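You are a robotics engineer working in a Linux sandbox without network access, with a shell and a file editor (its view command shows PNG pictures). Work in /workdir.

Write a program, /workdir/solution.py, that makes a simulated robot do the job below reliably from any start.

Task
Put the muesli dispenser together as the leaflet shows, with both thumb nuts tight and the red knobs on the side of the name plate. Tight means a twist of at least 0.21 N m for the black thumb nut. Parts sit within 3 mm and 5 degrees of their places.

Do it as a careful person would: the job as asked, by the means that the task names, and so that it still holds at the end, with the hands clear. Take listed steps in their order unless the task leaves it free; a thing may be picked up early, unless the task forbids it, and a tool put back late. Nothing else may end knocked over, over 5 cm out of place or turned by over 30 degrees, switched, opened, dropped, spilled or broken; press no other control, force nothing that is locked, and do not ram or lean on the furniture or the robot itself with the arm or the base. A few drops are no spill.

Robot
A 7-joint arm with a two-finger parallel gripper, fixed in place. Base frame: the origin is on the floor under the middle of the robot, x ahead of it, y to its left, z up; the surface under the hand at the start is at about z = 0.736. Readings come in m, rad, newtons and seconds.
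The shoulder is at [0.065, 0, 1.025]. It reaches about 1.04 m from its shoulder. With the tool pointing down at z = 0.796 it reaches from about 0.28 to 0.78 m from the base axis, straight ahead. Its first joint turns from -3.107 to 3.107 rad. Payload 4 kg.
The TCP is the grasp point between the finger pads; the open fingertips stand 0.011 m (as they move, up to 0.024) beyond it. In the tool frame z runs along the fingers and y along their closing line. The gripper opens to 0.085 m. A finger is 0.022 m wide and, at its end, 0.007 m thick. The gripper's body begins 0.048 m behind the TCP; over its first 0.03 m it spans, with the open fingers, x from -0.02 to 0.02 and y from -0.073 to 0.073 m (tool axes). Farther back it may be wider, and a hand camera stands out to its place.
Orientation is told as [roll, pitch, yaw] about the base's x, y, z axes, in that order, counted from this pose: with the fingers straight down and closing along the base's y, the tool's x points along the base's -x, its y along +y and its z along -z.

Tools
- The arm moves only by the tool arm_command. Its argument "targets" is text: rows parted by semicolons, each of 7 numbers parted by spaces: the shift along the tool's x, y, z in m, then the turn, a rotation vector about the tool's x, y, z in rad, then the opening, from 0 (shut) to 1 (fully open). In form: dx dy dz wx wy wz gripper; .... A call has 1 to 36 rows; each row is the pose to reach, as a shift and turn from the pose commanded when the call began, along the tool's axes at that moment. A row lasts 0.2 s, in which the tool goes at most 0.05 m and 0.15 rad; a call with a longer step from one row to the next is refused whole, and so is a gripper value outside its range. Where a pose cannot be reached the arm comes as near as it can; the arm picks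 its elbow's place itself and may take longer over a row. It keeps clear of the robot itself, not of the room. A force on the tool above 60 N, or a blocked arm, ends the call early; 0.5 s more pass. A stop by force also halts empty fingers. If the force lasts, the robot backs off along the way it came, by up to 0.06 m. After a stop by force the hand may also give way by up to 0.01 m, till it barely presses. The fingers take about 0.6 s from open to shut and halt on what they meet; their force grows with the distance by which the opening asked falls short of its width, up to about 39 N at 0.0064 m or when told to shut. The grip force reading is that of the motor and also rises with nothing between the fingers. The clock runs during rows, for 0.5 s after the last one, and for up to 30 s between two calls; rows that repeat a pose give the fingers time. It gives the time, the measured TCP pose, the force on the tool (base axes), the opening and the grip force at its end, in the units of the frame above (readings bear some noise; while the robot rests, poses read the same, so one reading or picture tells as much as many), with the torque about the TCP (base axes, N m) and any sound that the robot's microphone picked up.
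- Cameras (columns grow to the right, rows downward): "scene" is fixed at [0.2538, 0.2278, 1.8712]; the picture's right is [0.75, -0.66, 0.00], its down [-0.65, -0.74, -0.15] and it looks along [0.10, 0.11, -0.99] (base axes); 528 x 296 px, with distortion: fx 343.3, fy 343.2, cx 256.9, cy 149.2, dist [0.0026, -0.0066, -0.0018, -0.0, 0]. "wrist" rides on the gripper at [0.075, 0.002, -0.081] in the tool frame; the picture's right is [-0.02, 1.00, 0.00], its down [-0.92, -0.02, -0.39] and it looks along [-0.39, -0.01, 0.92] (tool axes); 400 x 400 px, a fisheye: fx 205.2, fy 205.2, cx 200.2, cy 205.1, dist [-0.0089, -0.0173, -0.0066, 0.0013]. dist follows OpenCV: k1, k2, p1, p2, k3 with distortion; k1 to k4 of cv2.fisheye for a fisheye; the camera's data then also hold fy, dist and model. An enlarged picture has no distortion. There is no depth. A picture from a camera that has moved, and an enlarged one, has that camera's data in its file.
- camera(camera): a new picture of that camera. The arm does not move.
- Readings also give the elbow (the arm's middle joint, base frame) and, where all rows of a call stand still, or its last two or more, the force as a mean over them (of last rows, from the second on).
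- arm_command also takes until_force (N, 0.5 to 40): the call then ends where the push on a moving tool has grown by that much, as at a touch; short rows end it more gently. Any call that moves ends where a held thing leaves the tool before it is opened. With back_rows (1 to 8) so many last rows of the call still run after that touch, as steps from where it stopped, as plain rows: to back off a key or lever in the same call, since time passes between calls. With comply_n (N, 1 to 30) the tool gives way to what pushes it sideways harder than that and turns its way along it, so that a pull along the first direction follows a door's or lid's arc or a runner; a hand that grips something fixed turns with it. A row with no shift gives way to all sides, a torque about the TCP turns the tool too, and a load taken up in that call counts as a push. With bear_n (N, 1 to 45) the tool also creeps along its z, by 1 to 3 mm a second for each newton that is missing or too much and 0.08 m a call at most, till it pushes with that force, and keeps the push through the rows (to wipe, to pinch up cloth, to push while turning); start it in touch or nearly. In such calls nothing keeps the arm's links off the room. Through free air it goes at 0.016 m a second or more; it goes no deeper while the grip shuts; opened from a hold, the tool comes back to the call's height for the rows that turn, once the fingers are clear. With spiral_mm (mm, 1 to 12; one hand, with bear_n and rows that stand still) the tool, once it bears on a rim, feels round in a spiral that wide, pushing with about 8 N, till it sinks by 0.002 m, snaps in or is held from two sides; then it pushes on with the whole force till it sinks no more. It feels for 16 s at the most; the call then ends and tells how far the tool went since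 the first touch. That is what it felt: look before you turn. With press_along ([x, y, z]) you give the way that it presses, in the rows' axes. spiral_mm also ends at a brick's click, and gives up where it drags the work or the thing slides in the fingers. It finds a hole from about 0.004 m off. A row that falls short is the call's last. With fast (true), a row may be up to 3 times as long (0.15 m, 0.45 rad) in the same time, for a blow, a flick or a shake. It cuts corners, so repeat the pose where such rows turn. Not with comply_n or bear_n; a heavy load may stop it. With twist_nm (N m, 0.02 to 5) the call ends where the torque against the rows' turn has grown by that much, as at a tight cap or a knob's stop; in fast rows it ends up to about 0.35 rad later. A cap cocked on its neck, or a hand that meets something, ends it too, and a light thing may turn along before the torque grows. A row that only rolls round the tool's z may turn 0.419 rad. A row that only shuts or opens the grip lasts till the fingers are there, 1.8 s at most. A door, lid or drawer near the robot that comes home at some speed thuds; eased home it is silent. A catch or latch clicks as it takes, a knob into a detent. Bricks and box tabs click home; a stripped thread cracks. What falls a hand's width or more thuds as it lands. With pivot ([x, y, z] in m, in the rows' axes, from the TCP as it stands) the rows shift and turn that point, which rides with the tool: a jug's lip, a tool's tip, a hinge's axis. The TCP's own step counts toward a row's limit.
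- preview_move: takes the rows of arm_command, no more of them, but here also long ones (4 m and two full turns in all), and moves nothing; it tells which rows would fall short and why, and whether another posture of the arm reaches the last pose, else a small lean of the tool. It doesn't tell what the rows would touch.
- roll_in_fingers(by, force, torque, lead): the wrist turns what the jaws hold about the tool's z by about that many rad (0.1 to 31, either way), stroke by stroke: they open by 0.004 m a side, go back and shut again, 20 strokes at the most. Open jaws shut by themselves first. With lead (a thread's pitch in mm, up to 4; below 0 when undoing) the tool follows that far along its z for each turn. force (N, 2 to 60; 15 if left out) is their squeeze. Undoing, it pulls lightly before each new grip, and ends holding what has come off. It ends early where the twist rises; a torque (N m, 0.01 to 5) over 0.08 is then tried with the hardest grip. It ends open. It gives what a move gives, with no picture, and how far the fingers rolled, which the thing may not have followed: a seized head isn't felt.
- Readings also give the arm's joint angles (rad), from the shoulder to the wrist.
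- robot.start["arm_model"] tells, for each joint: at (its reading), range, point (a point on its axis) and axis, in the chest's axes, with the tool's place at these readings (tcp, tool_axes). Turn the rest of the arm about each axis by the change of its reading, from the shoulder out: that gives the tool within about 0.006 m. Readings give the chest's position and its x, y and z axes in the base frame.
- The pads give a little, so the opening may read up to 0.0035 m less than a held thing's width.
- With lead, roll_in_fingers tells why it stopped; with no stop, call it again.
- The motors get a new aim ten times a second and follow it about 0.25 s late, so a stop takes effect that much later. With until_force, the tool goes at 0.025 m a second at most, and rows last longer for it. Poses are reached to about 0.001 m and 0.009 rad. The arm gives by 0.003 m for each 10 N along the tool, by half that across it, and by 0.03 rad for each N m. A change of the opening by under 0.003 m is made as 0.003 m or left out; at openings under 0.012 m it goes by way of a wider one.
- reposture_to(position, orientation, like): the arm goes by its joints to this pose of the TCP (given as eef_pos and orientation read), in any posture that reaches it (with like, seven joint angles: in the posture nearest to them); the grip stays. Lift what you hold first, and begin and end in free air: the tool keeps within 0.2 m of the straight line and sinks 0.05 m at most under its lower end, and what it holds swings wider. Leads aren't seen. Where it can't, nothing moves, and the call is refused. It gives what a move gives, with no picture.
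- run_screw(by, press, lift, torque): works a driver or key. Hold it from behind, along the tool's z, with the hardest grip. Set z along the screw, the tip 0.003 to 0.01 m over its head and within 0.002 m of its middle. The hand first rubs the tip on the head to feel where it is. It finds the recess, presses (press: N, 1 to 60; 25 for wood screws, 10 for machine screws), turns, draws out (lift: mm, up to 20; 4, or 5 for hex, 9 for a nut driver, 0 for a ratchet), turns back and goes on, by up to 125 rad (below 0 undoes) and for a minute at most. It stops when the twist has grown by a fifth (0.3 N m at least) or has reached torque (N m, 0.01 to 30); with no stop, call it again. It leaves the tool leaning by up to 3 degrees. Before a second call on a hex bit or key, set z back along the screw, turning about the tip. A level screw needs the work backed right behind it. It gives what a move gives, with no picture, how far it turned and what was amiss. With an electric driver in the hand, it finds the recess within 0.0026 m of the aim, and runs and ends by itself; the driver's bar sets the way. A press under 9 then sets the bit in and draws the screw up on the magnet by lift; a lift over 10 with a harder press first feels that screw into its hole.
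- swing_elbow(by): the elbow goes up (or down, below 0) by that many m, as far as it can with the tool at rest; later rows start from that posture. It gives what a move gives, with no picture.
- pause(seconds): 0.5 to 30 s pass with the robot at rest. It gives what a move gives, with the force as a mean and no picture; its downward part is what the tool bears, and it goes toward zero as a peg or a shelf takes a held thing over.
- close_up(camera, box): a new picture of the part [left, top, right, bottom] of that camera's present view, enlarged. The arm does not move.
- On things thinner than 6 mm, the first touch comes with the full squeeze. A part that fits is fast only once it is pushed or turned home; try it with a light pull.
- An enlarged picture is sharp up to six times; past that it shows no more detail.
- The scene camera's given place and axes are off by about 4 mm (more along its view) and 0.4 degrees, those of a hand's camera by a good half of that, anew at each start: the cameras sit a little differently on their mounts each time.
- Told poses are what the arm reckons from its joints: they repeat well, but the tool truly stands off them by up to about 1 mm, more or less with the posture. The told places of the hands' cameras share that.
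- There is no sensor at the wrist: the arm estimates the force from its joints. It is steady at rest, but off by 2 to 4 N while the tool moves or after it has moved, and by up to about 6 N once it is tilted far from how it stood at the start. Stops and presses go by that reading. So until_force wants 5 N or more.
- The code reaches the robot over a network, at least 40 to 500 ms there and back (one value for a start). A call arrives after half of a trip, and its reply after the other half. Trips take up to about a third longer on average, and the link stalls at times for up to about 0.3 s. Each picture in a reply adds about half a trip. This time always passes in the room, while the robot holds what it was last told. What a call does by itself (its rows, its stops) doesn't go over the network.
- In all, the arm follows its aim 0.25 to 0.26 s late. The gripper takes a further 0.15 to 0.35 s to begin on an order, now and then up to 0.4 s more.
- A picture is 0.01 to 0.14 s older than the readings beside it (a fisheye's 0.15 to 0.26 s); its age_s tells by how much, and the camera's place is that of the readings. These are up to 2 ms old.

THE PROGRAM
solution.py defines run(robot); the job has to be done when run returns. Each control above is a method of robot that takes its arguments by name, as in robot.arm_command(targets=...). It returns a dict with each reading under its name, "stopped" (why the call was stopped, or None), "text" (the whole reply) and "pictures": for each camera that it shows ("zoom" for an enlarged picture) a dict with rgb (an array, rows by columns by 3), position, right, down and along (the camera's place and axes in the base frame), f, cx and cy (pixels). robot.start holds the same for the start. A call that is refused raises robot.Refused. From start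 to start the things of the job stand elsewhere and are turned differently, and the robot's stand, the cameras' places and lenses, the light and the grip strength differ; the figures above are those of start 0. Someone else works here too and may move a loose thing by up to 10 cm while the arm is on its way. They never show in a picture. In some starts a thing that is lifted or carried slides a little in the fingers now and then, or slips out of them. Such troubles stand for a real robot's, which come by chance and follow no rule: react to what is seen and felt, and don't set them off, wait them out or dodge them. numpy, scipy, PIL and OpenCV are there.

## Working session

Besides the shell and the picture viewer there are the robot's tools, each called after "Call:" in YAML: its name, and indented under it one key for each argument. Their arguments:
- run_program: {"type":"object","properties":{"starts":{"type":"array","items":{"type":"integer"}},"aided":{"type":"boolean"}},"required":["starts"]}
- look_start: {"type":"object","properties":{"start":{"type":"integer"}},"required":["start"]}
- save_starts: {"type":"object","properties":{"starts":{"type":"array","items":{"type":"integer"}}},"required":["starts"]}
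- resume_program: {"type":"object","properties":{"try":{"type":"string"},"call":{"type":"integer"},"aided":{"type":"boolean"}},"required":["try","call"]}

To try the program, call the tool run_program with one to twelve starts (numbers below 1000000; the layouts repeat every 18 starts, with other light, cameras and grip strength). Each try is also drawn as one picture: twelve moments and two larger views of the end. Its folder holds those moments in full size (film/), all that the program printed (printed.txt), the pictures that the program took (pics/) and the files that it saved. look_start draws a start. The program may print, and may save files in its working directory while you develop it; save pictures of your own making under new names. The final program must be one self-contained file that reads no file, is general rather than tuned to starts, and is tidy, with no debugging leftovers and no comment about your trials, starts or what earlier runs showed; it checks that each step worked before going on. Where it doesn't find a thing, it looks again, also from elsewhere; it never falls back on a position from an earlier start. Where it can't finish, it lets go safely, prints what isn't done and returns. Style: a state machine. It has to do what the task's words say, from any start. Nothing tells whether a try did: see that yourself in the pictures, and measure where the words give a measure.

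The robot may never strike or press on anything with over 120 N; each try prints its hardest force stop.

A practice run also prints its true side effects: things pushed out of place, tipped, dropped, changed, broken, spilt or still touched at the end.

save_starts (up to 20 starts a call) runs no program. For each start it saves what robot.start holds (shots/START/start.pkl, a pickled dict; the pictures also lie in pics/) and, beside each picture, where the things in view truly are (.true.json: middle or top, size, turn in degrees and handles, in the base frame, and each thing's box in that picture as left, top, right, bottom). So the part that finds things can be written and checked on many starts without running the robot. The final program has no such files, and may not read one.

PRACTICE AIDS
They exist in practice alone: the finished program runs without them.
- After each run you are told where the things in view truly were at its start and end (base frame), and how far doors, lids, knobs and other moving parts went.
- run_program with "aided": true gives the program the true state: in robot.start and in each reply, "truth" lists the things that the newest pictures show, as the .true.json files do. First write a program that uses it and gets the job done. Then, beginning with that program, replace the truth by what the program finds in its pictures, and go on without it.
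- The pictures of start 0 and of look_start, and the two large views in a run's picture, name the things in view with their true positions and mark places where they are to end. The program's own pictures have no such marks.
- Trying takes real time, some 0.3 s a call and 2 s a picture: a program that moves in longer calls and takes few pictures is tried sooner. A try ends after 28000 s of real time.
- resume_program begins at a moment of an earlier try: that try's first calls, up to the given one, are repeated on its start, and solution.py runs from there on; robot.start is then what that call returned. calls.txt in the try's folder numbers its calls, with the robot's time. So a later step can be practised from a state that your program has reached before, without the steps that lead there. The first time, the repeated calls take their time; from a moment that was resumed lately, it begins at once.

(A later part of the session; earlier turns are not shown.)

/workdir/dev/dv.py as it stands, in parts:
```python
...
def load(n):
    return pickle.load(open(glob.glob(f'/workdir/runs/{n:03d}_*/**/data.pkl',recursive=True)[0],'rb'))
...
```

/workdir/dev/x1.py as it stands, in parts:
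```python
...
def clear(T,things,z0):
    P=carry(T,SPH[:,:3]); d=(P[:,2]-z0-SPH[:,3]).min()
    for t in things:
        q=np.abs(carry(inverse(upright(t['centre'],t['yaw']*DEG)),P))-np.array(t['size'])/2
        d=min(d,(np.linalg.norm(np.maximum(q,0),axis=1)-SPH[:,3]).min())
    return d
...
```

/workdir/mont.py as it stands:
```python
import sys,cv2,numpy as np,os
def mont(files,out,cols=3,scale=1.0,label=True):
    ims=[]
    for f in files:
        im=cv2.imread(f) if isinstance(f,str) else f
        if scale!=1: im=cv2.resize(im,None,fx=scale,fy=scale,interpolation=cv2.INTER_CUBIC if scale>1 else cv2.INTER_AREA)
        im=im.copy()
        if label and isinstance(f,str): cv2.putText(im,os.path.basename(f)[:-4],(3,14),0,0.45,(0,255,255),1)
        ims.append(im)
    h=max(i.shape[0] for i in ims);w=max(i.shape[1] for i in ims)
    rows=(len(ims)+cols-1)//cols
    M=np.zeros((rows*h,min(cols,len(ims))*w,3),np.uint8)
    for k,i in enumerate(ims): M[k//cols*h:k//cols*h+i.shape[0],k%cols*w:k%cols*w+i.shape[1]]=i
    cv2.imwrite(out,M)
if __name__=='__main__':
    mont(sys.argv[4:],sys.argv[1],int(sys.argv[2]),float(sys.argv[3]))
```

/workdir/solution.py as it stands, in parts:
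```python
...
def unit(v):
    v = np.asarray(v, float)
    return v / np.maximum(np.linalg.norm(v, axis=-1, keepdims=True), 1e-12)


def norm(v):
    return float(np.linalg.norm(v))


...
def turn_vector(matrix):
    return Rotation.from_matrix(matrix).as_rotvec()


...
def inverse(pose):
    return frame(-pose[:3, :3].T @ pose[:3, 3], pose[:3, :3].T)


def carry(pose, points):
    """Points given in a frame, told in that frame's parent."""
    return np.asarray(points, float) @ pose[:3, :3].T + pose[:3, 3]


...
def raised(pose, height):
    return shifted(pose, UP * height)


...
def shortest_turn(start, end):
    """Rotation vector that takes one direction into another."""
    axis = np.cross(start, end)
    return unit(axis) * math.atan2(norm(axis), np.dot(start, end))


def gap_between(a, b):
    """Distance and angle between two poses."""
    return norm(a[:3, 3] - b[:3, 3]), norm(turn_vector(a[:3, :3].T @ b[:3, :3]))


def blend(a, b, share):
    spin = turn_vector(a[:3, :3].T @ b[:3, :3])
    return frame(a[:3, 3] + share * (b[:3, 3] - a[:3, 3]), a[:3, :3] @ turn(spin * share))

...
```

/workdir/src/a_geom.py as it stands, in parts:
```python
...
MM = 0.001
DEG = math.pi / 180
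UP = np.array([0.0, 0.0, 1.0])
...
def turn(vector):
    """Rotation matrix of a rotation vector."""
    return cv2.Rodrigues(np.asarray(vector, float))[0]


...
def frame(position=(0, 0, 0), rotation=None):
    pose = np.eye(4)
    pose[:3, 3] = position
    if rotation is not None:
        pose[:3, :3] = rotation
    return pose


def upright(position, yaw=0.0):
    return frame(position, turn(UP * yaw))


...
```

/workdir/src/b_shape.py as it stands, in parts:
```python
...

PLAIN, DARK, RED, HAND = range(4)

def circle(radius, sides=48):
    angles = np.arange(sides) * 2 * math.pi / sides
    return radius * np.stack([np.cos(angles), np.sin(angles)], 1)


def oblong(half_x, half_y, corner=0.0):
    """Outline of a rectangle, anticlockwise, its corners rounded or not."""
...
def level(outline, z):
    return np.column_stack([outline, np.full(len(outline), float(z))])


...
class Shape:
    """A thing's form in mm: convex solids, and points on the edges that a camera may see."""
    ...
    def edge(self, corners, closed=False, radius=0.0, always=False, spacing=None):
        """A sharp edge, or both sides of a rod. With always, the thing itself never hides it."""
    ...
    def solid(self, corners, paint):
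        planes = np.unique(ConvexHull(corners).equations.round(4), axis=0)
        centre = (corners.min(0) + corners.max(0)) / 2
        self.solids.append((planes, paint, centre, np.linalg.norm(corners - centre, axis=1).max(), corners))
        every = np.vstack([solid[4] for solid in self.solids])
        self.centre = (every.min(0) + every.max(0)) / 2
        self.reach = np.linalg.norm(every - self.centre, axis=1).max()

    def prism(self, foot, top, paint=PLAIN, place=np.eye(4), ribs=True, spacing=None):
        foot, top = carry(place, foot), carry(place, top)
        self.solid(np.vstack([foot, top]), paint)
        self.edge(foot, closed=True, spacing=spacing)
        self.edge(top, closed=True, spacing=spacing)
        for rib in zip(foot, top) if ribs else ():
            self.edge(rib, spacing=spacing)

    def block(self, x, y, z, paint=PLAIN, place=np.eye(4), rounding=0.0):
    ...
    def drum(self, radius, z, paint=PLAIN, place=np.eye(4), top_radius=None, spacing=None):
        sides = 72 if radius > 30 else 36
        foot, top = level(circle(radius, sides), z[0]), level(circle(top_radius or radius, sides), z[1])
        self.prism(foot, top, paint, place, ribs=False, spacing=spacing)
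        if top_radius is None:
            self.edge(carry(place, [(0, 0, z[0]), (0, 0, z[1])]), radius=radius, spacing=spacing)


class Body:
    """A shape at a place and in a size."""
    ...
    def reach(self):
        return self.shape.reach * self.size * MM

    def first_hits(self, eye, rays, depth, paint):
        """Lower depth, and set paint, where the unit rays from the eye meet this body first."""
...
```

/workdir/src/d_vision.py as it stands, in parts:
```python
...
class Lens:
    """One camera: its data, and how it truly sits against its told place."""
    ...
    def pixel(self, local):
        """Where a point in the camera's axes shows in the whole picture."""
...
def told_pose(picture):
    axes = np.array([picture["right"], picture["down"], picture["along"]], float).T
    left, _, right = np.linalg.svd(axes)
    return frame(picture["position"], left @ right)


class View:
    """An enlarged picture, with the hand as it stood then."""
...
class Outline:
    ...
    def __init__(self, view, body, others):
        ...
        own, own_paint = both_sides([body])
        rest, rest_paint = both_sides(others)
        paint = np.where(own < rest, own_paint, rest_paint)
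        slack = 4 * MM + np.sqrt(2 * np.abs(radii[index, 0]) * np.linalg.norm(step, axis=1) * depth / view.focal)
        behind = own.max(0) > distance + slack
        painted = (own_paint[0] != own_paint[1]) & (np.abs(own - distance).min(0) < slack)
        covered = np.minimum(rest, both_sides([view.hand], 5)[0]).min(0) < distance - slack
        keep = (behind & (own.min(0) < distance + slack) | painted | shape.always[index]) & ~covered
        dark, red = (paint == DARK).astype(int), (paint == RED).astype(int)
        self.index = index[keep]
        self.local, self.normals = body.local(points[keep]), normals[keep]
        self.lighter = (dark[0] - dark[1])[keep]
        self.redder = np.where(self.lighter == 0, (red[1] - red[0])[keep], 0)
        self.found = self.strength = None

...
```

View /workdir/tmp/a.png

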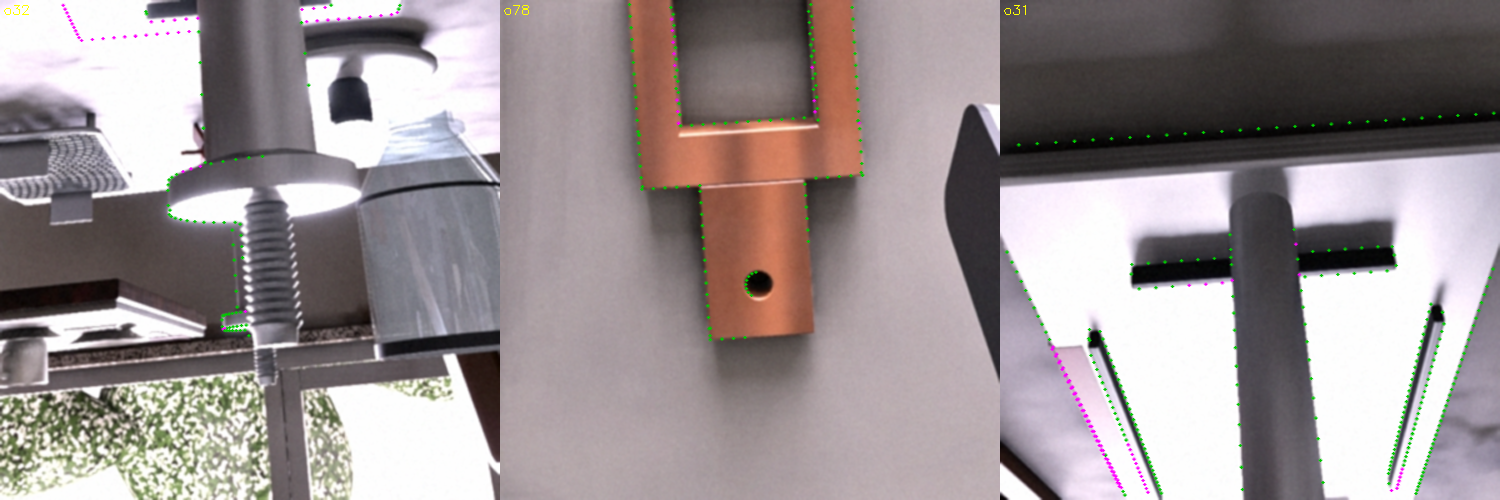

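```bash
cd /workdir; cat > src/c_parts.py <<'E'

# ------------------------------------------------ the kit, in mm at full size

PLATE_TOP, POST_X, COLLAR_TOP, STUD_TOP = 12.0, 135.0, 130.0, 148.0
PAN_FLOOR, PAN_TOP = 2.5, 18.0
TAB_X, TAB_TOP = 88.0, 32.0
DECK_TOP, WINDOW_X = 10.0, 58.0
NUT_TOP, NUT_FLATS = 16.0, 27.0
CHUTE_SHOULDER, CHUTE_AXLE, CHUTE_TOP = 28.0, 54.0, 90.0
WHEEL_AXLE = 18.3
HOPPER_FLANGE, HOPPER_TOP = 10.0, 136.0
LID_BRIM, LID_TOP = 8.0, 36.0
ALONG_Y = frame(rotation=turn([-math.pi / 2, 0, 0]))
SIDES = (-1, 1)


def base_shape():
    """The name plate is on the side of -y."""
    shape = Shape(5)
    shape.block((-155, 155), (-75, 75), (0, PLATE_TOP), rounding=1)
    shape.block((-70, 70), (-75.5, -62), (1, PLATE_TOP + 0.3), RED)
    for side in SIDES:
        shape.block((-79.7, 79.7), (side * 56.5, side * 59.6), (PLATE_TOP, 20), DARK)
        shape.block((side * 111.5, side * 114.6), (-39.8, 39.8), (PLATE_TOP, 20), DARK)
        post = frame((side * POST_X, 0, 0))
        shape.drum(9, (PLATE_TOP, COLLAR_TOP - 4), place=post)
        shape.drum(15, (COLLAR_TOP - 4, COLLAR_TOP), place=post, spacing=2)
        shape.drum(4, (COLLAR_TOP, STUD_TOP - 2), place=post, spacing=1.5)
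        shape.drum(4, (STUD_TOP - 2, STUD_TOP), place=post, top_radius=3, spacing=2)
    return shape


def pan_shape():
    shape = Shape(4)
    shape.prism(level(oblong(109.7, 54.8, 6), 0.3), level(oblong(109.7, 54.8, 6), PAN_TOP - 0.5), DARK, ribs=False)
    shape.solids.clear()
    shape.solid(np.vstack([level(oblong(109.7, 54.8, 6), z) for z in (0.3, PAN_FLOOR)]), DARK)
    outer, inner = oblong(109.7, 54.8, 6), oblong(107.3, 52.4, 3.6)
    for k in range(4):
        for run in (np.arange(4 * k, 4 * k + 4), np.arange(4 * k - 1, 4 * k + 1)):
            wall = np.vstack([outer[run], inner[run]])
            shape.solid(np.vstack([level(wall, 0.3), level(wall, PAN_TOP - 0.5)]), DARK)
    return shape


def grate_shape():
    shape = Shape(3)
    shape.solid(np.vstack([level(oblong(103.5, 48.5, 11), z) for z in (9.5, 11.5)]), PLAIN)
    shape.edge(level(oblong(102.3, 47.3, 10.5), 10.4), closed=True, radius=1.5, always=True)
    for side in SIDES:
        shape.block((side * (TAB_X - 1.5), side * (TAB_X + 1.5)), (-16, 16), (11, TAB_TOP), rounding=1)
        for foot in SIDES:
            shape.drum(2.8, (0, 9), place=frame((side * 96, foot * 41, 0)), spacing=6)
    for x in (np.arange(22) - 10.5) * 9:
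        shape.edge([(x, -42, 11.2), (x, 42, 11.2)], radius=1.1, always=True, spacing=21)
    return shape


def deck_shape():
    shape = Shape(4)
    height = (0.2, DECK_TOP - 0.3)
    shape.block((-34.2, 34.2), (-37.8, 37.8), height, RED)
    for side in SIDES:
        shape.block((side * 81.8, side * 99.7), (-37.8, 37.8), height, RED)
        shape.block((side * 99.7, side * 152.9), (-17.9, 17.9), height, RED)
        for rim in SIDES:
            shape.block((side * 34.2, side * 81.8), (rim * 23.8, rim * 37.8), height, RED)
        shape.drum(4.45, (DECK_TOP - 2, DECK_TOP - 0.25), DARK, frame((side * POST_X, 0, 0)), 4.45, 1.5)
    return shape


def nut_shape():
    shape = Shape(1.2)
    shape.drum(11, (0, 4), DARK, spacing=3)
    shape.prism(level(circle(14, 12), 4), level(circle(14, 12), NUT_TOP), DARK)
    shape.edge(level(circle(4), NUT_TOP), closed=True, always=True)
    return shape


def chute_shape():
    """The slots are in the walls at either end of y."""
    shape = Shape(2.5)
    floor = CHUTE_SHOULDER + 4
    shape.prism(level(oblong(20, 20), 0), level(oblong(23, 23), 16))
    shape.block((-23, 23), (-23, 23), (16, CHUTE_SHOULDER))
    shape.block((-29, 29), (-29, 29), (CHUTE_SHOULDER, floor))
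    cheek = [(4.5, floor), (25, floor), (25, CHUTE_TOP), (7.4, CHUTE_TOP), (4.5, CHUTE_TOP - 5)]
    for side in SIDES:
        shape.block((side * 25, side * 29), (-29, 29), (floor, CHUTE_TOP))
        shape.block((-4.5, 4.5), (side * 25, side * 29), (floor, CHUTE_AXLE - 4))
        for half in SIDES:
            shape.prism(*[np.array([(half * x, side * y, z) for x, z in cheek]) for y in (25, 29)])
    return shape


def wheel_shape():
    """About the middle of the paddles; the knob is on the side of -y."""
    shape = Shape(2.5)
    for k in range(3):
        shape.block((-20.5, 20.5), (-22, 22), (-1.55, 1.55), RED, frame(rotation=turn([0, k * math.pi / 3, 0])), 1.4)
    shape.drum(7, (-22, 22), RED, ALONG_Y)
    shape.drum(4, (-40, 34), PLAIN, ALONG_Y)
    shape.drum(14, (-43, -40), RED, ALONG_Y)
    shape.block((-4, 4), (-63.1, -42), (-14.1, 14.1), RED, rounding=3.6)
    return shape


def hopper_shape():
    shape = Shape(4)
    shape.drum(23.6, (0, HOPPER_FLANGE), top_radius=24.4)
    shape.drum(31.1, (HOPPER_FLANGE, 14))
    shape.drum(26, (14, 51), top_radius=49.6)
    shape.drum(50, (52, HOPPER_TOP - 0.3))
    shape.drum(50.35, (51.3, 54.2), DARK)
    shape.drum(50.35, (128.9, HOPPER_TOP - 0.35), DARK)
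    shape.edge(level(circle(47, 72), HOPPER_TOP), closed=True, always=True)
    return shape


def lid_shape():
    shape = Shape(3)
    shape.drum(43.5, (0, LID_BRIM), top_radius=46, spacing=6)
    shape.drum(52.1, (LID_BRIM, 11))
    shape.drum(51.5, (11, 15.5), top_radius=11.5)
    shape.drum(11.9, (15.5, LID_TOP - 2), DARK, spacing=1.5)
    shape.drum(11.9, (LID_TOP - 2, LID_TOP), DARK, top_radius=10, spacing=1.5)
    return shape


def leaflet_shape():
    """A board that leans back toward +y, taken as solid down to the table."""
    shape = Shape(12)
    profile = [(-104, 0), (-104, 4), (98, 287), (104, 283), (104, 0)]
    shape.solid(np.array([(x, y, z) for x in (-227, 227) for y, z in profile], float), PLAIN)
    shape.edge([(-227, -104, 4), (227, -104, 4), (227, 98, 287), (-227, 98, 287)], closed=True, always=True)
    return shape


SHAPES = {"base": base_shape(), "pan": pan_shape(), "grate": grate_shape(), "deck": deck_shape(),
          "nut": nut_shape(), "chute": chute_shape(), "wheel": wheel_shape(), "hopper": hopper_shape(),
          "lid": lid_shape(), "leaflet": leaflet_shape()}


# ------------------------------------------------------------ the hand's form

FULL_OPENING = 0.0853
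HAND_SHAPES = {}


def fingertip(opening):
    """How far the fingertips stand beyond the TCP: the linkage carries them out as it shuts."""
    return math.sqrt(0.0575 ** 2 - (0.037 - (FULL_OPENING - opening) / 2) ** 2) - 0.033


def hand_shape(opening):
    """Fingers, linkage, body, wrist and the boxes of the cameras, about the TCP."""
    half, tip = opening / MM / 2, fingertip(opening) / MM
    swing = 0.8 * (1 - opening / FULL_OPENING)
    knuckle = np.array([30.6 + 31.5 * math.cos(swing) + 4.1 * math.sin(swing),
                        -83.5 + 31.5 * math.sin(swing) - 4.1 * math.cos(swing)])
    shape = Shape(7)

    def plate(outline, depth):
        for side in SIDES:
            shape.prism(*[np.array([(x, side * y, z) for y, z in outline]) for x in (-depth, depth)], HAND)

    plate([(half, tip), (half + 7.5, tip), (half + 7.5, tip - 37.5), (half, tip - 37.5)], 11)
    plate([(half + 7, tip - 5), (half + 13, tip - 7), (half + 14.5, tip - 38), (half + 7, tip - 38)], 7.5)
    plate([(half + 2, tip - 39), (half + 13, tip - 38), (half + 30, tip - 47), knuckle + (7, 0),
           knuckle + (2, -7), (10, -85), (6, -75)], 19.5)
    shape.block((-30, 30), (-42, 42), (-110, -63), HAND, rounding=12)
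    shape.drum(38, (-150, -85), HAND, spacing=10)
    shape.drum(46, (-350, -150), HAND, spacing=20)
    shape.block((-75, -30), (-46, 46), (-165, -135), HAND)
    for side in SIDES:
        box = frame((side * 86, 0, -97), turn([0, -side * 0.43, 0]))
        shape.block((-19, 19), (-24, 24), (-15, 13), HAND, box)
    return shape


def hand_at(pose, opening):
    key = round(min(max(opening, 0), FULL_OPENING) / MM)
    if key not in HAND_SHAPES:
        HAND_SHAPES[key] = hand_shape(key * MM)
    return Body("hand", HAND_SHAPES[key], pose)

E
cd dev; python3 - <<'E'
from dv import *
import json
for f in ('b_shape','c_parts','d_vision'): exec(open(f'/workdir/src/{f}.py').read())
R0=np.diag([-1.,1,-1]);ims=[]
def pic(n,r='004_start5'):
    p=json.load(open(f'/workdir/runs/{r}/pics/{n:03d}_zoom.json'));p['rgb']=cv2.imread(f'/workdir/runs/{r}/pics/{n:03d}_zoom.png')[:,:,::-1];return p
def draw(p,b):
    v=View(p,Lens('s',{}),None); px=np.mgrid[0:592,0:1056].reshape(2,-1).T[:,::-1]/2
    d=v.first_hits(px,[b])[0].reshape(592,1056).astype('f4'); e=(cv2.dilate(d,np.ones((2,2)))-cv2.erode(d,np.ones((2,2))))>0.006
    im=cv2.resize((255*(p['rgb'][:,:,::-1]/255.)**0.7).astype('u1'),None,fx=2,fy=2); im[e]=(0,255,0); return im
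for n,y,w in((23,-3.14,.0851),(26,-1.57,.0851),(31,-1.57,0)):
    ims.append(draw(pic(n),hand_at(frame([.55,0,1.1],turn([-1.5,0,0])@turn(UP*y)@R0),w))[:,60:860])
ims.append(draw(pic(1,'003_start5'),Body('l',SHAPES['leaflet'],upright([.814,.078,.7386],-79*DEG)))[:,130:930])
mont(ims,'../tmp/a.png',2)
from scipy.optimize import linprog
Z=[]
for s in range(18):
    T={t['name'].split()[-1]:t for t in json.load(open(f'/workdir/shots/{s}/pics/000_scene.true.json'))['things']}
    ks=[k for k in T if k!='leaflet']; Z.append(np.concatenate([T[k]['size'] for k in ks]))
Z=np.array(Z);u,sv,vt=np.linalg.svd(Z);v=vt[0]/vt[0][0]*310
for i,k in enumerate(ks): print(k,v[3*i:3*i+3].round(1),len(SHAPES[k].points))
print(len(hand_at(np.eye(4),.05).shape.points))
E
```

```text
base [310. 150. 148.] 1794
pan [219.9 110.   18.1] 324
grate [207.8  98.   32.1] 874
deck [306.   75.9   9.9] 908
chute [58.  58.  89.9] 1544
wheel [40.9 98.  37. ] 1136
hopper [ 99.9  99.9 136.1] 890
lid [104.1 104.1  36. ] 662
nut [28.1 28.1 16. ] 335
816
```

View /workdir/tmp/a.png

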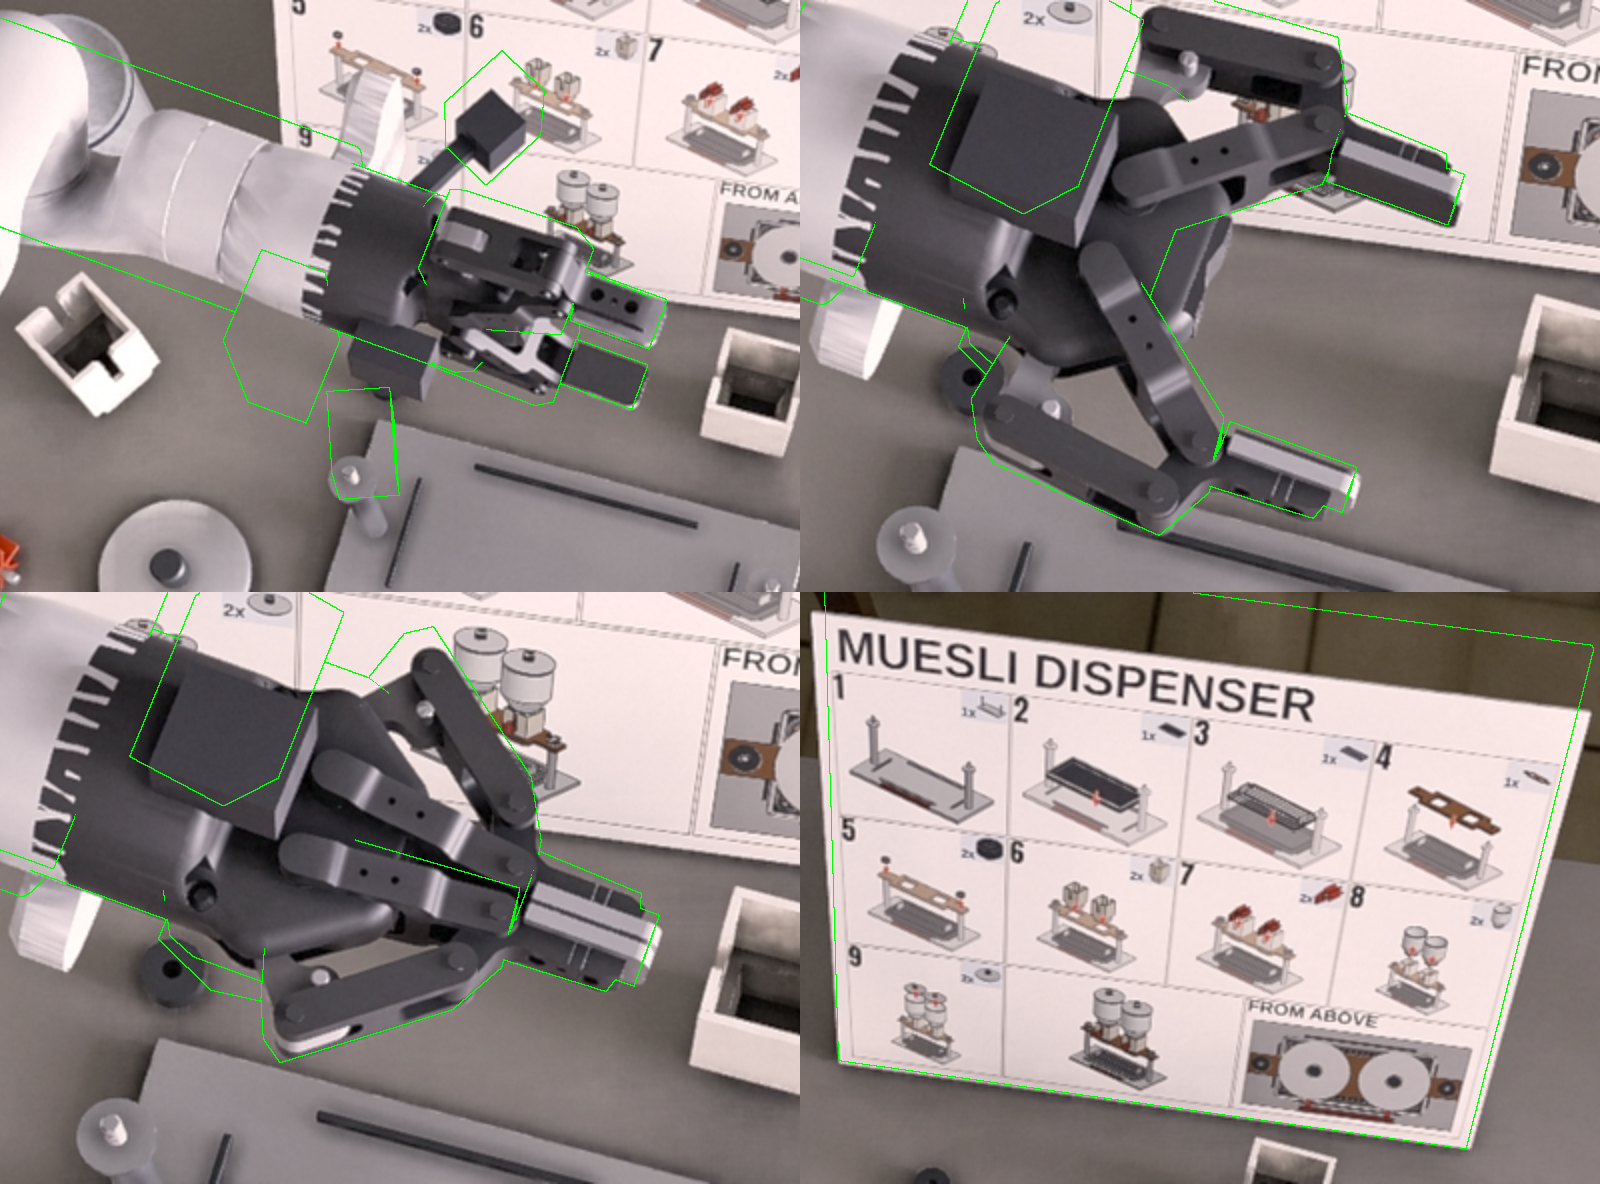

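```bash
cd /workdir; python3 - <<'E'
s=open('src/c_parts.py').read()
a=s.index("    shape.block((-30, 30), (-42, 42)"); b=s.index("    return shape\n\n\ndef hand_at")
s=s[:a]+'''    shape.block((-31, 31), (-43, 43), (-112, -68), HAND, rounding=12)
    shape.block((-16, 16), (-20, 20), (-80, -57), HAND)
    shape.drum(38, (-140, -85), HAND, spacing=10)
    shape.drum(42, (-350, -140), HAND, spacing=20)
    shape.block((30, 92), (-47, 47), (-152, -118), HAND)
    shape.block((-66, -30), (-25, 25), (-113, -66), HAND)
    shape.block((-18, 18), (-23, 23), (-16, 16), HAND, frame((86, 0, -93), turn([0, -0.43, 0])))
    shape.block((30, 80), (-10, 10), (-115, -88), HAND)
'''+s[b:]
s=s.replace("(98, 287), (104, 283), (104, 0)]","(61, 287), (66, 284), (104, 0)]").replace("(227, 98, 287), (-227, 98, 287)","(227, 61, 287), (-227, 61, 287)").replace("for y, z in profile], float), PLAIN)","for y, z in profile], float), WHITE)")
open('src/c_parts.py','w').write(s)
s=open('src/b_shape.py').read()
s=s.replace("PLAIN, DARK, RED, HAND = range(4)","PLAIN, DARK, WHITE, RED, HAND = range(5)")
open('src/b_shape.py','w').write(s)
s=open('src/d_vision.py').read()
s=s.replace("dark, red = (paint == DARK).astype(int),","dark, red = (paint == DARK).astype(int) - (paint == WHITE),").replace("self.lighter = (dark[0] - dark[1])[keep]","self.lighter = np.sign(dark[0] - dark[1])[keep]")
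open('src/d_vision.py','w').write(s)
E
cat > src/f_arm.py <<'E'

# ----------------------------------------------------------------------- arm

SHOULDER = np.array([0.06, 0.0, 1.025])
UPPER_ARM, FOREARM, HAND_LENGTH = 0.4208, 0.3143, 0.3095
STRETCH = 0.727
ROW_SHIFT, ROW_TURN, ROW_TIME, MOST_ROWS = 0.046, 0.138, 0.2, 36


def polar_of(pose):
    """A tool pose as bearing, radius, height, lean (two numbers) and spin, about the first joint."""
    offset = pose[:3, 3] - SHOULDER
    bearing = math.atan2(offset[1], offset[0])
    axes = turn(-UP * bearing) @ pose[:3, :3]
    lean = shortest_turn(-UP, axes[:, 2])
    axes = turn(-lean) @ axes
    return np.array([bearing, norm(offset[:2]), pose[2, 3], lean[0], lean[1], math.atan2(axes[1, 0], axes[0, 0])])


def pose_of(polar):
    bearing, radius, height, lean_x, lean_y, spin = polar
    position = (SHOULDER[0] + radius * math.cos(bearing), radius * math.sin(bearing), height)
    return frame(position, turn(UP * bearing) @ turn([lean_x, lean_y, 0]) @ turn(UP * spin) @ np.diag([1.0, -1, -1]))


def wrist_of(pose):
    return pose[:3, 3] - HAND_LENGTH * pose[:3, 2]


def joints_for(pose):
    """The joint angles for a tool pose with the elbow on top, or None out of reach."""
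    wrist = wrist_of(pose) - SHOULDER
    span = norm(wrist)
    if not 0.26 < span < STRETCH:
        return None
    bend = math.acos((span ** 2 - UPPER_ARM ** 2 - FOREARM ** 2) / (2 * UPPER_ARM * FOREARM))
    rise = math.acos(wrist[2] / span) - math.asin(FOREARM * math.sin(bend) / span)
    bearing = math.atan2(wrist[1], wrist[0])
    hand = (turn(UP * bearing) @ turn([0, rise + bend, 0])).T @ pose[:3, :3] @ np.diag([-1.0, -1, 1])
    return np.array([bearing, rise, 0.0, bend, -math.atan2(hand[1, 2], hand[0, 2]),
                     math.acos(np.clip(hand[2, 2], -1, 1)), -math.atan2(hand[2, 1], -hand[2, 0])])


def strain(pose):
    """A cost that grows toward the ends of the joints' ranges; infinite beyond them."""
    joints = joints_for(pose)
    if joints is None or abs(joints[6]) > 2.85 or not 0.3 < joints[5] < 2.0 or abs(joints[4]) > 1.6:
        return math.inf
    if abs(polar_of(pose)[5] - joints[6]) > 1.5:
        return math.inf
    return max(0, 0.6 - joints[3]) + max(0, abs(joints[6]) - 2.4) + 2 * max(0, joints[5] - 1.85)


def within_reach(pose):
    """The pose, drawn toward the robot and leaned as far as it takes to reach it."""
    polar = polar_of(pose)
    for _ in range(150):
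        joints = joints_for(pose_of(polar))
        if joints is None:
            polar[1] -= 0.003
        elif joints[5] >= 2.0:
            polar[4] -= 0.01
        else:
            break
    return pose_of(polar)


def arm_spheres(pose):
    """Points along the upper arm and the forearm."""
    joints = joints_for(pose)
    wrist = wrist_of(pose)
    if joints is None:
        return np.linspace(SHOULDER, wrist, 16)
    elbow = SHOULDER + UPPER_ARM * turn(UP * joints[0]) @ turn([0, joints[1], 0]) @ UP
    return np.vstack([np.linspace(SHOULDER, elbow, 8)[3:], np.linspace(elbow, wrist, 9)])


def paced(path, pace):
    """One pose a row along a finely given path, at that share of top speed, eased at both ends."""
    gaps = [gap_between(a, b) for a, b in zip(path, path[1:])]
    clock = np.cumsum([0] + [max(shift / ROW_SHIFT, angle / ROW_TURN, 1e-9) for shift, angle in gaps]) / pace
    count = math.ceil(clock[-1]) + (2 if clock[-1] * pace > 0.2 else 0)
    speeds = np.minimum(np.minimum(np.arange(count), np.arange(count)[::-1]) + 1, 3)
    poses = []
    for moment in np.cumsum(speeds) / speeds.sum() * clock[-1]:
        k = int(np.clip(np.searchsorted(clock, moment), 1, len(path) - 1))
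        poses.append(blend(path[k - 1], path[k], (moment - clock[k - 1]) / (clock[k] - clock[k - 1])))
    return poses


class Arm:
    """Moves the tool to poses in the base frame, and takes pictures."""

    def __init__(self, robot):
        self.robot = robot
        self.note(robot.pause(seconds=0.5))
        self.asked = 1.0
        self.lenses = {name: Lens(name, robot.camera(camera=name)["pictures"][name]) for name in ("wrist", "scene")}
        self.mount = inverse(self.pose) @ told_pose(self.lenses["wrist"].data)
        self.mount_readings = 1

    def note(self, reply):
        self.reply = reply
        axes = Rotation.from_euler("xyz", reply["orientation"]).as_matrix() @ np.diag([-1.0, 1, -1])
        self.pose = frame(reply["eef_pos"], axes)
        self.opening = reply["gripper_width"]
        self.joints = np.array(reply["joint angles"])
        self.force = np.array(reply.get("mean force", reply["wrist_force"]))
        self.torque = np.array(reply["torque"])
        return reply["stopped"]

    @property
    def hand(self):
        return hand_at(self.pose, self.opening)

    @property
    def eye(self):
        """The wrist camera's pose in the tool's frame."""
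        return self.mount @ self.lenses["wrist"].error

    def follow(self, poses, **options):
        """Run the poses as rows. Gives why the arm stopped early, or None."""
        while poses:
            back, rows = inverse(self.pose), []
            for pose in poses[:MOST_ROWS]:
                step = back @ pose
                spin = turn_vector(step[:3, :3])
                if norm(spin) > 2.9:
                    break
                rows.append(" ".join(f"{value:.5f}" for value in (*step[:3, 3], *spin, self.asked)))
            reached, poses = poses[len(rows) - 1], poses[len(rows):]
            stopped = self.note(self.robot.arm_command(targets="; ".join(rows), **options))
            if stopped:
                return stopped
            if poses:
                poses = paced([self.pose, reached], 0.5) + poses
        return None

    def line(self, goal, speed=0.12, rest=1, **options):
        return self.follow(paced([self.pose, goal], speed * ROW_TIME / ROW_SHIFT) + [goal] * rest, **options)

    def grip(self, opening):
        self.asked = float(np.clip(opening / FULL_OPENING, 0, 1))
        self.follow([self.pose] * 3)

    def look(self, point, radius, camera="wrist"):
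        """An enlarged picture of a ball about the point, or None if the camera can't show it."""
        lens = self.lenses[camera]
        eye = self.pose @ self.eye if camera == "wrist" else told_pose(lens.data) @ lens.error
        local = carry(inverse(eye), point)
        if local[2] < 0.45 * norm(local):
            return None
        half = max(lens.data["f"] * math.atan(radius / norm(local)), 24)
        return self.enlarge(camera, lens.pixel(local), half)

    def enlarge(self, camera, middle, half):
        lens = self.lenses[camera]
        limits = np.tile(lens.data["rgb"].shape[1::-1], 2)
        box = np.clip(np.concatenate([middle - half, middle + half]), 0, limits)
        try:
            picture = self.robot.close_up(camera=camera, box=[int(v) for v in box.round()])["pictures"]["zoom"]
        except self.robot.Refused:
            return None
        if camera == "wrist":
            # The camera's axes are told more finely than the tool's, so they give the tool's pose.
            self.mount_readings += 1
            if self.mount_readings < 16:
                self.mount = blend(self.mount, inverse(self.pose) @ told_pose(picture), 1 / self.mount_readings)
            self.pose = told_pose(picture) @ inverse(self.mount)
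        return View(picture, lens, self.hand)

E
cat src/[abcdf]_*.py > solution.py; cat >> solution.py <<'E'
def run(robot):
    import pickle
    pics=[];truth={}
    cu=robot.close_up
    class R:
        def __getattr__(s,k): return getattr(robot,k)
        def close_up(s,**k):
            r=cu(**k); pics.append(dict(r['pictures']['zoom'],tool=a.pose,width=a.opening,cam=k['camera'],tag=tag,truth=r.get('truth'))); return r
    a=Arm(R()); log=open('log.txt','w')
    sc=told_pose(a.lenses['scene'].data); z0=0.741
    aim=sc[:3,3]+sc[:3,2]*(z0-sc[2,3])/sc[2,2]; b0=math.atan2(aim[1],aim[0]-0.06)
    def swing(G,rest=2):
        p,q=polar_of(a.pose),polar_of(G)
        a.follow(paced([pose_of(p+(q-p)*t) for t in np.linspace(0,1,30)],1)+[G]*rest)
        print(((a.pose-G)[:3,3]*1e3).round(1),a.joints,joints_for(G).round(2),a.reply['stopped'],file=log)
    st=[(b0+d*DEG,0.60) for d in(55,33,11,-11,-33,-55)]+[(b0+d*DEG,0.33) for d in(-51,-17,17,51)]
    G=[pose_of([b,r,z0+0.39,0,-15*DEG,0]) for b,r in st]
    a.line(within_reach(raised(a.pose,z0+0.39-a.pose[2,3])))
    o=Rotation.from_matrix(G[0][:3,:3]@np.diag([-1.,1,-1])).as_euler('xyz')
    try: a.note(robot.reposture_to(position=G[0][:3,3].tolist(),orientation=o.tolist(),like=joints_for(G[0]).tolist()))
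    except robot.Refused as e: print('refused',e)
    for i,g in enumerate(G):
        swing(g); tag='survey'; e=a.pose@a.eye; p=e[:3,3].copy(); p[2]=z0; p[:2]+=unit((p-SHOULDER)[:2])*0.04
        a.look(p,0.23)
        if i==0:
            tag='scene'; a.enlarge('scene',np.array([264,148]),np.array([264,148]))
            tag='leaflet'; b=np.array(robot.start['truth'][0]['centre']); b[:2]+=unit(b[:2])*0.29; b[2]=0.88; a.look(b,0.25,'scene')
    b=np.array(robot.start['truth'][0]['centre']); b[2]=z0+0.03
    pb=polar_of(frame(b,np.diag([1.,-1,-1])))
    for spin,h,lean,dr in((2.5,0.27,0,0),(1.3,0.22,0.3,-0.1),(0,0.36,0.1,0),(-1.3,0.22,0.0,-0.03),(-2.5,0.26,0.4,-0.1)):
        swing(within_reach(pose_of([pb[0],min(pb[1]+dr,0.58),z0+h,0,-lean,spin]))); tag='cal'; a.look(b,0.15)
    tag='finger'; a.look(carry(a.pose,(0,0,-0.005)),0.055); a.grip(0); a.look(carry(a.pose,(0,0,0.005)),0.025)
    if abs(b[0]-0.512)<0.0006:
        tag='x'
        for d in [(0.03,0,0),(0,0,0),(0,0,0),(0,0.03,0),(0,0,0),(0,0,-0.02),(0,0,0),(.001,0,0),(0,0,0),(-.0003,0,0),(-.0003,0,0),(-.0003,0,0),(0,.0003,0),(0,.0003,0),(0,-.0003,0),(0,0,-.003),(0,0,-.003),(0,0,.003),(0,0,0,0,0,.003),(0,0,0,0,0,.003),(0,0,0,0,0,-.003),(0,0,0,.003,0,0),(0,0,0,-.003,0,0),(0,0,0,0,0,0.3),(0,0,0)]:
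            d=np.r_[d,0,0,0][:6]; P=a.pose; g=frame(P[:3,3]+d[:3],turn(d[3:])@P[:3,:3]); a.line(g); M=a.pose; a.look(b,0.1)
            print('fine',d*1e3,((a.pose-P)[:3,3]*1e3).round(2),(turn_vector(a.pose[:3,:3]@P[:3,:3].T)*1e3).round(1),'| reading-cam',((M-a.pose)[:3,3]*1e3).round(1),(turn_vector(M[:3,:3]@a.pose[:3,:3].T)*1e3).round(1),a.force,a.torque,file=log)
    pickle.dump(dict(pics=pics,truth=robot.start['truth'],mount=a.mount),open('data.pkl','wb')); log.close()
E
```

```text
(no output)
```

Call:
run_program:
  starts: [5,11]
  aided: true

```text
start 5: the program ran to its end; ended at 95 s after 90 calls; force stops 0; side effects: none; picture: runs/006_start5/film.png
truly, at the start (base frame, m): muesli dispenser base middle [0.512, 0.026, 0.809], turned -86.0 degrees; crumb pan middle [0.276, 0.331, 0.747], turned 105.0 degrees; wire grate middle [0.412, -0.406, 0.754], turned 95.0 degrees; dispenser deck middle [0.359, -0.002, 0.743], turned -79.0 degrees; portion chute middle [0.544, 0.361, 0.781], turned 154.0 degrees; paddle wheel middle [0.4, 0.402, 0.756], turned 168.0 degrees; muesli hopper middle [0.678, 0.421, 0.803], turned -132.0 degrees; muesli hopper lid middle [0.43, 0.265, 0.756], turned -78.0 degrees; portion chute middle [0.658, -0.053, 0.781], turned -176.0 degrees; paddle wheel middle [0.518, -0.382, 0.756], turned 0.0 degrees; muesli hopper middle [0.655, -0.364, 0.803], turned 16.0 degrees; muesli hopper lid middle [0.586, -0.227, 0.756], turned -71.0 degrees; black thumb nut middle [0.6, 0.182, 0.746], turned 9.0 degrees; black thumb nut middle [0.723, -0.223, 0.746], turned -176.0 degrees
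truly, at the end (base frame, m): muesli dispenser base middle [0.512, 0.026, 0.809], turned -86.0 degrees; crumb pan middle [0.276, 0.331, 0.747], turned 105.0 degrees; wire grate middle [0.412, -0.406, 0.754], turned 95.0 degrees; dispenser deck middle [0.359, -0.002, 0.743], turned -79.0 degrees; portion chute middle [0.544, 0.361, 0.781], turned 154.0 degrees; paddle wheel middle [0.4, 0.402, 0.756], turned 168.0 degrees; muesli hopper middle [0.678, 0.421, 0.803], turned -132.0 degrees; muesli hopper lid middle [0.43, 0.265, 0.756], turned -78.0 degrees; portion chute middle [0.658, -0.053, 0.781], turned -176.0 degrees; paddle wheel middle [0.518, -0.382, 0.756], turned 0.0 degrees; muesli hopper middle [0.655, -0.364, 0.803], turned 16.0 degrees; muesli hopper lid middle [0.586, -0.227, 0.756], turned -71.0 degrees; black thumb nut middle [0.6, 0.182, 0.746], turned 9.0 degrees; black thumb nut middle [0.723, -0.223, 0.746], turned -176.0 degrees; muesli dispenser leaflet middle [0.814, 0.078, 0.882], turned -79.0 degrees

start 11: the program ran to its end; ended at 55 s after 40 calls; force stops 0; side effects: none; picture: runs/006_start11/film.png
truly, at the start (base frame, m): muesli dispenser base middle [0.575, 0.112, 0.802], turned -62.0 degrees; crumb pan middle [0.304, 0.279, 0.741], turned -65.0 degrees; wire grate middle [0.577, -0.236, 0.748], turned -61.0 degrees; dispenser deck middle [0.46, 0.04, 0.738], turned -67.0 degrees; portion chute middle [0.357, 0.459, 0.775], turned 178.0 degrees; paddle wheel middle [0.489, 0.639, 0.75], turned 17.0 degrees; muesli hopper middle [0.529, 0.444, 0.796], turned 90.0 degrees; muesli hopper lid middle [0.426, 0.306, 0.75], turned -64.0 degrees; portion chute middle [0.694, 0.189, 0.775], turned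 -81.0 degrees; paddle wheel middle [0.842, -0.183, 0.75], turned 111.0 degrees; muesli hopper middle [0.979, -0.092, 0.796], turned -10.0 degrees; muesli hopper lid middle [0.686, -0.065, 0.75], turned -180.0 degrees; black thumb nut middle [0.303, 0.54, 0.74], turned -55.0 degrees; black thumb nut middle [0.745, -0.216, 0.74], turned -10.0 degrees
truly, at the end (base frame, m): muesli dispenser base middle [0.575, 0.112, 0.802], turned -62.0 degrees; crumb pan middle [0.304, 0.279, 0.741], turned -65.0 degrees; wire grate middle [0.577, -0.236, 0.748], turned -61.0 degrees; dispenser deck middle [0.46, 0.04, 0.738], turned -67.0 degrees; portion chute middle [0.357, 0.459, 0.775], turned 178.0 degrees; paddle wheel middle [0.489, 0.639, 0.75], turned 17.0 degrees; muesli hopper middle [0.529, 0.444, 0.796], turned 90.0 degrees; muesli hopper lid middle [0.426, 0.306, 0.75], turned -64.0 degrees; portion chute middle [0.694, 0.189, 0.775], turned -81.0 degrees; paddle wheel middle [0.842, -0.183, 0.75], turned 111.0 degrees; muesli hopper middle [0.979, -0.092, 0.796], turned -10.0 degrees; muesli hopper lid middle [0.686, -0.065, 0.75], turned -180.0 degrees; black thumb nut middle [0.303, 0.54, 0.74], turned -55.0 degrees; black thumb nut middle [0.745, -0.216, 0.74], turned -10.0 degrees; muesli dispenser leaflet middle [0.858, 0.258, 0.87], turned -62.0 degrees
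```

```bash
cd /workdir; ls runs; cat runs/006*5/log.txt; head -3 runs/00[67]*11/log.txt
```

```text
002_start1
003_start5
004_start5
005_start5
006_start11
006_start5
[ 0.1 -0.1  0.3] [ 0.955  0.518 -0.009  0.925 -0.002  1.438 -0.002] [0.97 0.52 0.   0.93 0.   1.43 0.  ] None
[-0.6 -0.7 -0.1] [ 0.623  0.513  0.091  0.937 -0.051  1.433  0.03 ] [ 0.58  0.52  0.    0.93 -0.    1.43  0.  ] None
[ 0.4  0.  -0.2] [ 0.283  0.517  0.185  0.93  -0.11   1.44   0.066] [ 0.2   0.52  0.    0.93  0.    1.43 -0.  ] None
[-0.4  0.1  0.7] [-0.03   0.513  0.323  0.949 -0.183  1.433  0.106] [-0.19  0.52  0.    0.93  0.    1.43 -0.  ] None
[-1.9  0.7 -0.7] [-0.372  0.525  0.415  0.942 -0.239  1.454  0.136] [-0.57  0.52  0.    0.93  0.    1.43 -0.  ] None
[ 0.   0.2 -0.9] [-0.714  0.527  0.506  0.956 -0.297  1.445  0.166] [-0.95  0.52  0.    0.93 -0.    1.43 -0.  ] None
[ 0.2 -0.   0.6] [-0.403 -0.18   0.391  1.766  0.091  1.281 -0.099] [-0.88 -0.15  0.    1.76  0.    1.27 -0.  ] None
[ 0.6  0.  -0.9] [-0.152 -0.157  0.108  1.763  0.033  1.272 -0.042] [-0.29 -0.15  0.    1.76 -0.    1.27 -0.  ] None
[-1.1  0.2  0.3] [ 0.099 -0.154 -0.159  1.754 -0.038  1.278  0.058] [ 0.3  -0.15  0.    1.76  0.    1.27 -0.  ] None
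[ 0.9 -0.2  0.1] [ 0.347 -0.161 -0.433  1.747 -0.098  1.279  0.126] [ 0.9  -0.15  0.    1.76 -0.    1.27  0.  ] None
[-1.4 -0.7 -0.1] [-0.134  0.389 -0.269  1.504  0.101  1.264  2.414] [ 0.06  0.37  0.    1.51 -0.    1.26  2.5 ] None
[ 0.5 -0.4  0.8] [-0.061  0.03  -0.12   2.183  0.017  0.632  1.285] [0.06 0.02 0.   2.19 0.   0.63 1.3 ] None
[-0.4 -0.1  0.3] [ 0.054  0.258  0.002  1.382 -0.003  1.4    0.002] [ 0.06  0.26  0.    1.38 -0.    1.4  -0.  ] None
[-0.2 -1.  -0.1] [ 0.243  0.353  0.255  1.723 -0.098  1.075 -1.197] [ 0.06  0.35  0.    1.71 -0.    1.08 -1.3 ] None
[ 0.3  0.2 -0.4] [ 0.407 -0.106  0.318  2.197  0.079  0.648 -2.58 ] [ 0.06 -0.09  0.    2.19  0.    0.64 -2.5 ] None
fine [30.  0.  0.  0.  0.  0.] [29.39  0.39 -0.13] [-0.   0.3 -0.1] | reading-cam [ 0.1 -0.1  0.2] [-1.2 -0.1 -0.5] [-1.  -1.8 -0.4] [ 0.18 -0.23  0.06]
fine [0. 0. 0. 0. 0. 0.] [0.02 0.02 0.15] [ 0.2 -0.5  0.1] | reading-cam [-0.  -0.1  0.1] [-0.  -1.1 -0.6] [-0.99 -1.83 -0.44] [ 0.18 -0.23  0.07]
fine [0. 0. 0. 0. 0. 0.] [-0.1  0.  -0. ] [0.  0.1 0. ] | reading-cam [ 0.1 -0.1  0.1] [-0.  -1.2 -0.6] [-0.97 -1.84 -0.46] [ 0.2  -0.23  0.06]
fine [ 0. 30.  0.  0.  0.  0.] [ 0.39 29.78  0.26] [-0.3  0.3 -0. ] | reading-cam [ 0.3 -0.1  0.3] [-1.8 -0.6 -0.9] [-1.6 -2.5 -0.6] [ 0.28 -0.56  0.16]
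fine [0. 0. 0. 0. 0. 0.] [-0.09  0.    0.13] [ 0.3 -0.2 -0.1] | reading-cam [ 0.3 -0.3  0.2] [ 0.  -1.3 -0.5] [-1.6  -2.43 -0.62] [ 0.27 -0.54  0.16]
fine [  0.   0. -20.   0.   0.   0.] [ -0.2  -0.2 -20.4] [ 0.1  0.1 -0. ] | reading-cam [0.3 0.1 0. ] [-2.2 -0.6 -0.8] [-0.9 -0.5 -0.9] [ 0.13 -0.36  0.16]
fine [0. 0. 0. 0. 0. 0.] [0.   0.11 0.01] [-0.  -0.1  0.1] | reading-cam [0.3 0.1 0.2] [-0.8 -2.  -0.8] [-0.95 -0.46 -0.98] [ 0.13 -0.37  0.17]
fine [1. 0. 0. 0. 0. 0.] [1.2  0.37 0.18] [-0.3  0.1 -0.2] | reading-cam [ 0.1 -0.  -0.4] [-1.2  0.  -0.4] [-2.   0.6 -0.6] [ 0.02 -0.5   0.09]
fine [0. 0. 0. 0. 0. 0.] [0.01 0.   0.02] [ 0.1 -0.2 -0. ] | reading-cam [ 0.1 -0.  -0.3] [-0.6 -1.8 -0.7] [-1.95  0.56 -0.63] [ 0.02 -0.5   0.1 ]
fine [-0.3  0.   0.   0.   0.   0. ] [-0.01  0.   -0.01] [-0.   0.1  0.1] | reading-cam [ 0.1 -0.1 -0.3] [-0.6 -1.9 -0.7] [-2.   0.6 -0.6] [ 0.03 -0.51  0.1 ]
fine [-0.3  0.   0.   0.   0.   0. ] [ 0.   -0.01 -0.  ] [-0.  -0.  -0.1] | reading-cam [ 0.1 -0.  -0.3] [-0.6 -1.9 -0.7] [-1.9  0.5 -0.6] [ 0.03 -0.51  0.11]
fine [-0.3  0.   0.   0.   0.   0. ] [-1.2  -0.27  0.04] [ 0.3 -0.2  0.2] | reading-cam [ 0.4 -0.3 -0. ] [-0.9 -1.7 -0.8] [-0.5  0.2 -0.6] [ 0.07 -0.29  0.09]
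fine [0.  0.3 0.  0.  0.  0. ] [-0.01 -0.   -0.11] [-0.   0.1  0. ] | reading-cam [ 0.4 -0.3  0.1] [-0.9 -1.8 -0.9] [-0.5  0.2 -0.6] [ 0.06 -0.29  0.08]
fine [0.  0.3 0.  0.  0.  0. ] [ 0.57  1.22 -0.24] [-0.2  0.3  0.3] | reading-cam [0.2 0.1 0.2] [-1.3 -1.4 -1.2] [-0.6 -1.8  0.7] [ 0.28 -0.23  0.18]
fine [ 0.  -0.3  0.   0.   0.   0. ] [ 0.01 -0.    0.12] [ 0.1 -0.1 -0.1] | reading-cam [0.2 0.  0.1] [-0.8 -2.  -1. ] [-0.5 -1.8  0.8] [ 0.28 -0.21  0.2 ]
fine [ 0.  0. -3.  0.  0.  0.] [ 0.13 -1.06 -3.31] [ 0.1  0.2 -0.7] | reading-cam [-0.1 -0.1  0.1] [-1.5 -1.4 -0.3] [-1.  -0.7  1.2] [ 0.1  -0.28  0.16]
fine [ 0.  0. -3.  0.  0.  0.] [ 0.07  0.22 -3.34] [-0.1  0.4  0.2] | reading-cam [ 0.1 -0.1 -0.1] [-1.5 -1.8 -0.6] [-0.1 -1.6  0.4] [ 0.28 -0.18  0.2 ]
fine [0. 0. 3. 0. 0. 0.] [ 0.06 -0.12  3.29] [-0.2 -1.1 -0.1] | reading-cam [0.2 0.1 0.3] [-0.6 -1.5 -0.4] [ 0.2 -2.2  0.8] [ 0.31 -0.11  0.09]
fine [0. 0. 0. 0. 0. 3.] [-0.01 -0.   -0.13] [-0.1  0.3  0. ] | reading-cam [ 0.1 -0.   0.1] [-0.5 -1.7 -0.4] [ 0.2 -2.2  0.8] [ 0.31 -0.12  0.1 ]
fine [0. 0. 0. 0. 0. 3.] [ 0.01 -0.01  0.01] [-0.  -0.1 -0.1] | reading-cam [ 0.1 -0.   0.2] [-0.5 -1.7 -0.3] [ 0.2 -2.2  0.8] [ 0.31 -0.12  0.08]
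fine [ 0.  0.  0.  0.  0. -3.] [-0.  0.  0.] [0. 0. 0.] | reading-cam [ 0.1 -0.   0.2] [-0.5 -1.7 -0.4] [ 0.  -2.2  0.8] [ 0.32 -0.13  0.08]
fine [0. 0. 0. 3. 0. 0.] [0. 0. 0.] [0. 0. 0.] | reading-cam [ 0.1 -0.   0.2] [-0.5 -1.7 -0.4] [ 0.1 -2.2  0.8] [ 0.31 -0.11  0.09]
fine [ 0.  0.  0. -3.  0.  0.] [-0.    0.   -0.01] [-0.   0.1  0. ] | reading-cam [ 0.1 -0.   0.2] [-0.5 -1.7 -0.4] [ 0.1 -2.2  0.8] [ 0.31 -0.13  0.07]
fine [  0.   0.   0.   0.   0. 300.] [-0.28  0.    0.01] [  2.    1.4 303. ] | reading-cam [ 0.2 -0.1  0.1] [-0.8 -1.8 -0.8] [-1.5 -0.6  0.9] [-0.06 -0.33  0.03]
fine [0. 0. 0. 0. 0. 0.] [-0.09  0.11  0.12] [ 0.1 -0.2  0.1] | reading-cam [ 0.3 -0.1  0.1] [-0.9 -1.6 -0.8] [-1.51 -0.6   0.89] [-0.06 -0.34  0.06]
[ 0.  -0.3  0.3] [ 1.154  0.515  0.04   0.929 -0.021  1.435  0.009] [ 1.14  0.52  0.    0.93 -0.    1.43  0.  ] None
[ 0.3  1.2 -1.4] [ 0.813  0.52   0.129  0.929 -0.075  1.436  0.044] [ 0.75  0.52  0.    0.93 -0.    1.43 -0.  ] None
[ 0.1 -0.6 -0.3] [ 0.471  0.517  0.222  0.935 -0.129  1.438  0.077] [ 0.37  0.52  0.    0.93 -0.    1.43  0.  ] None
```

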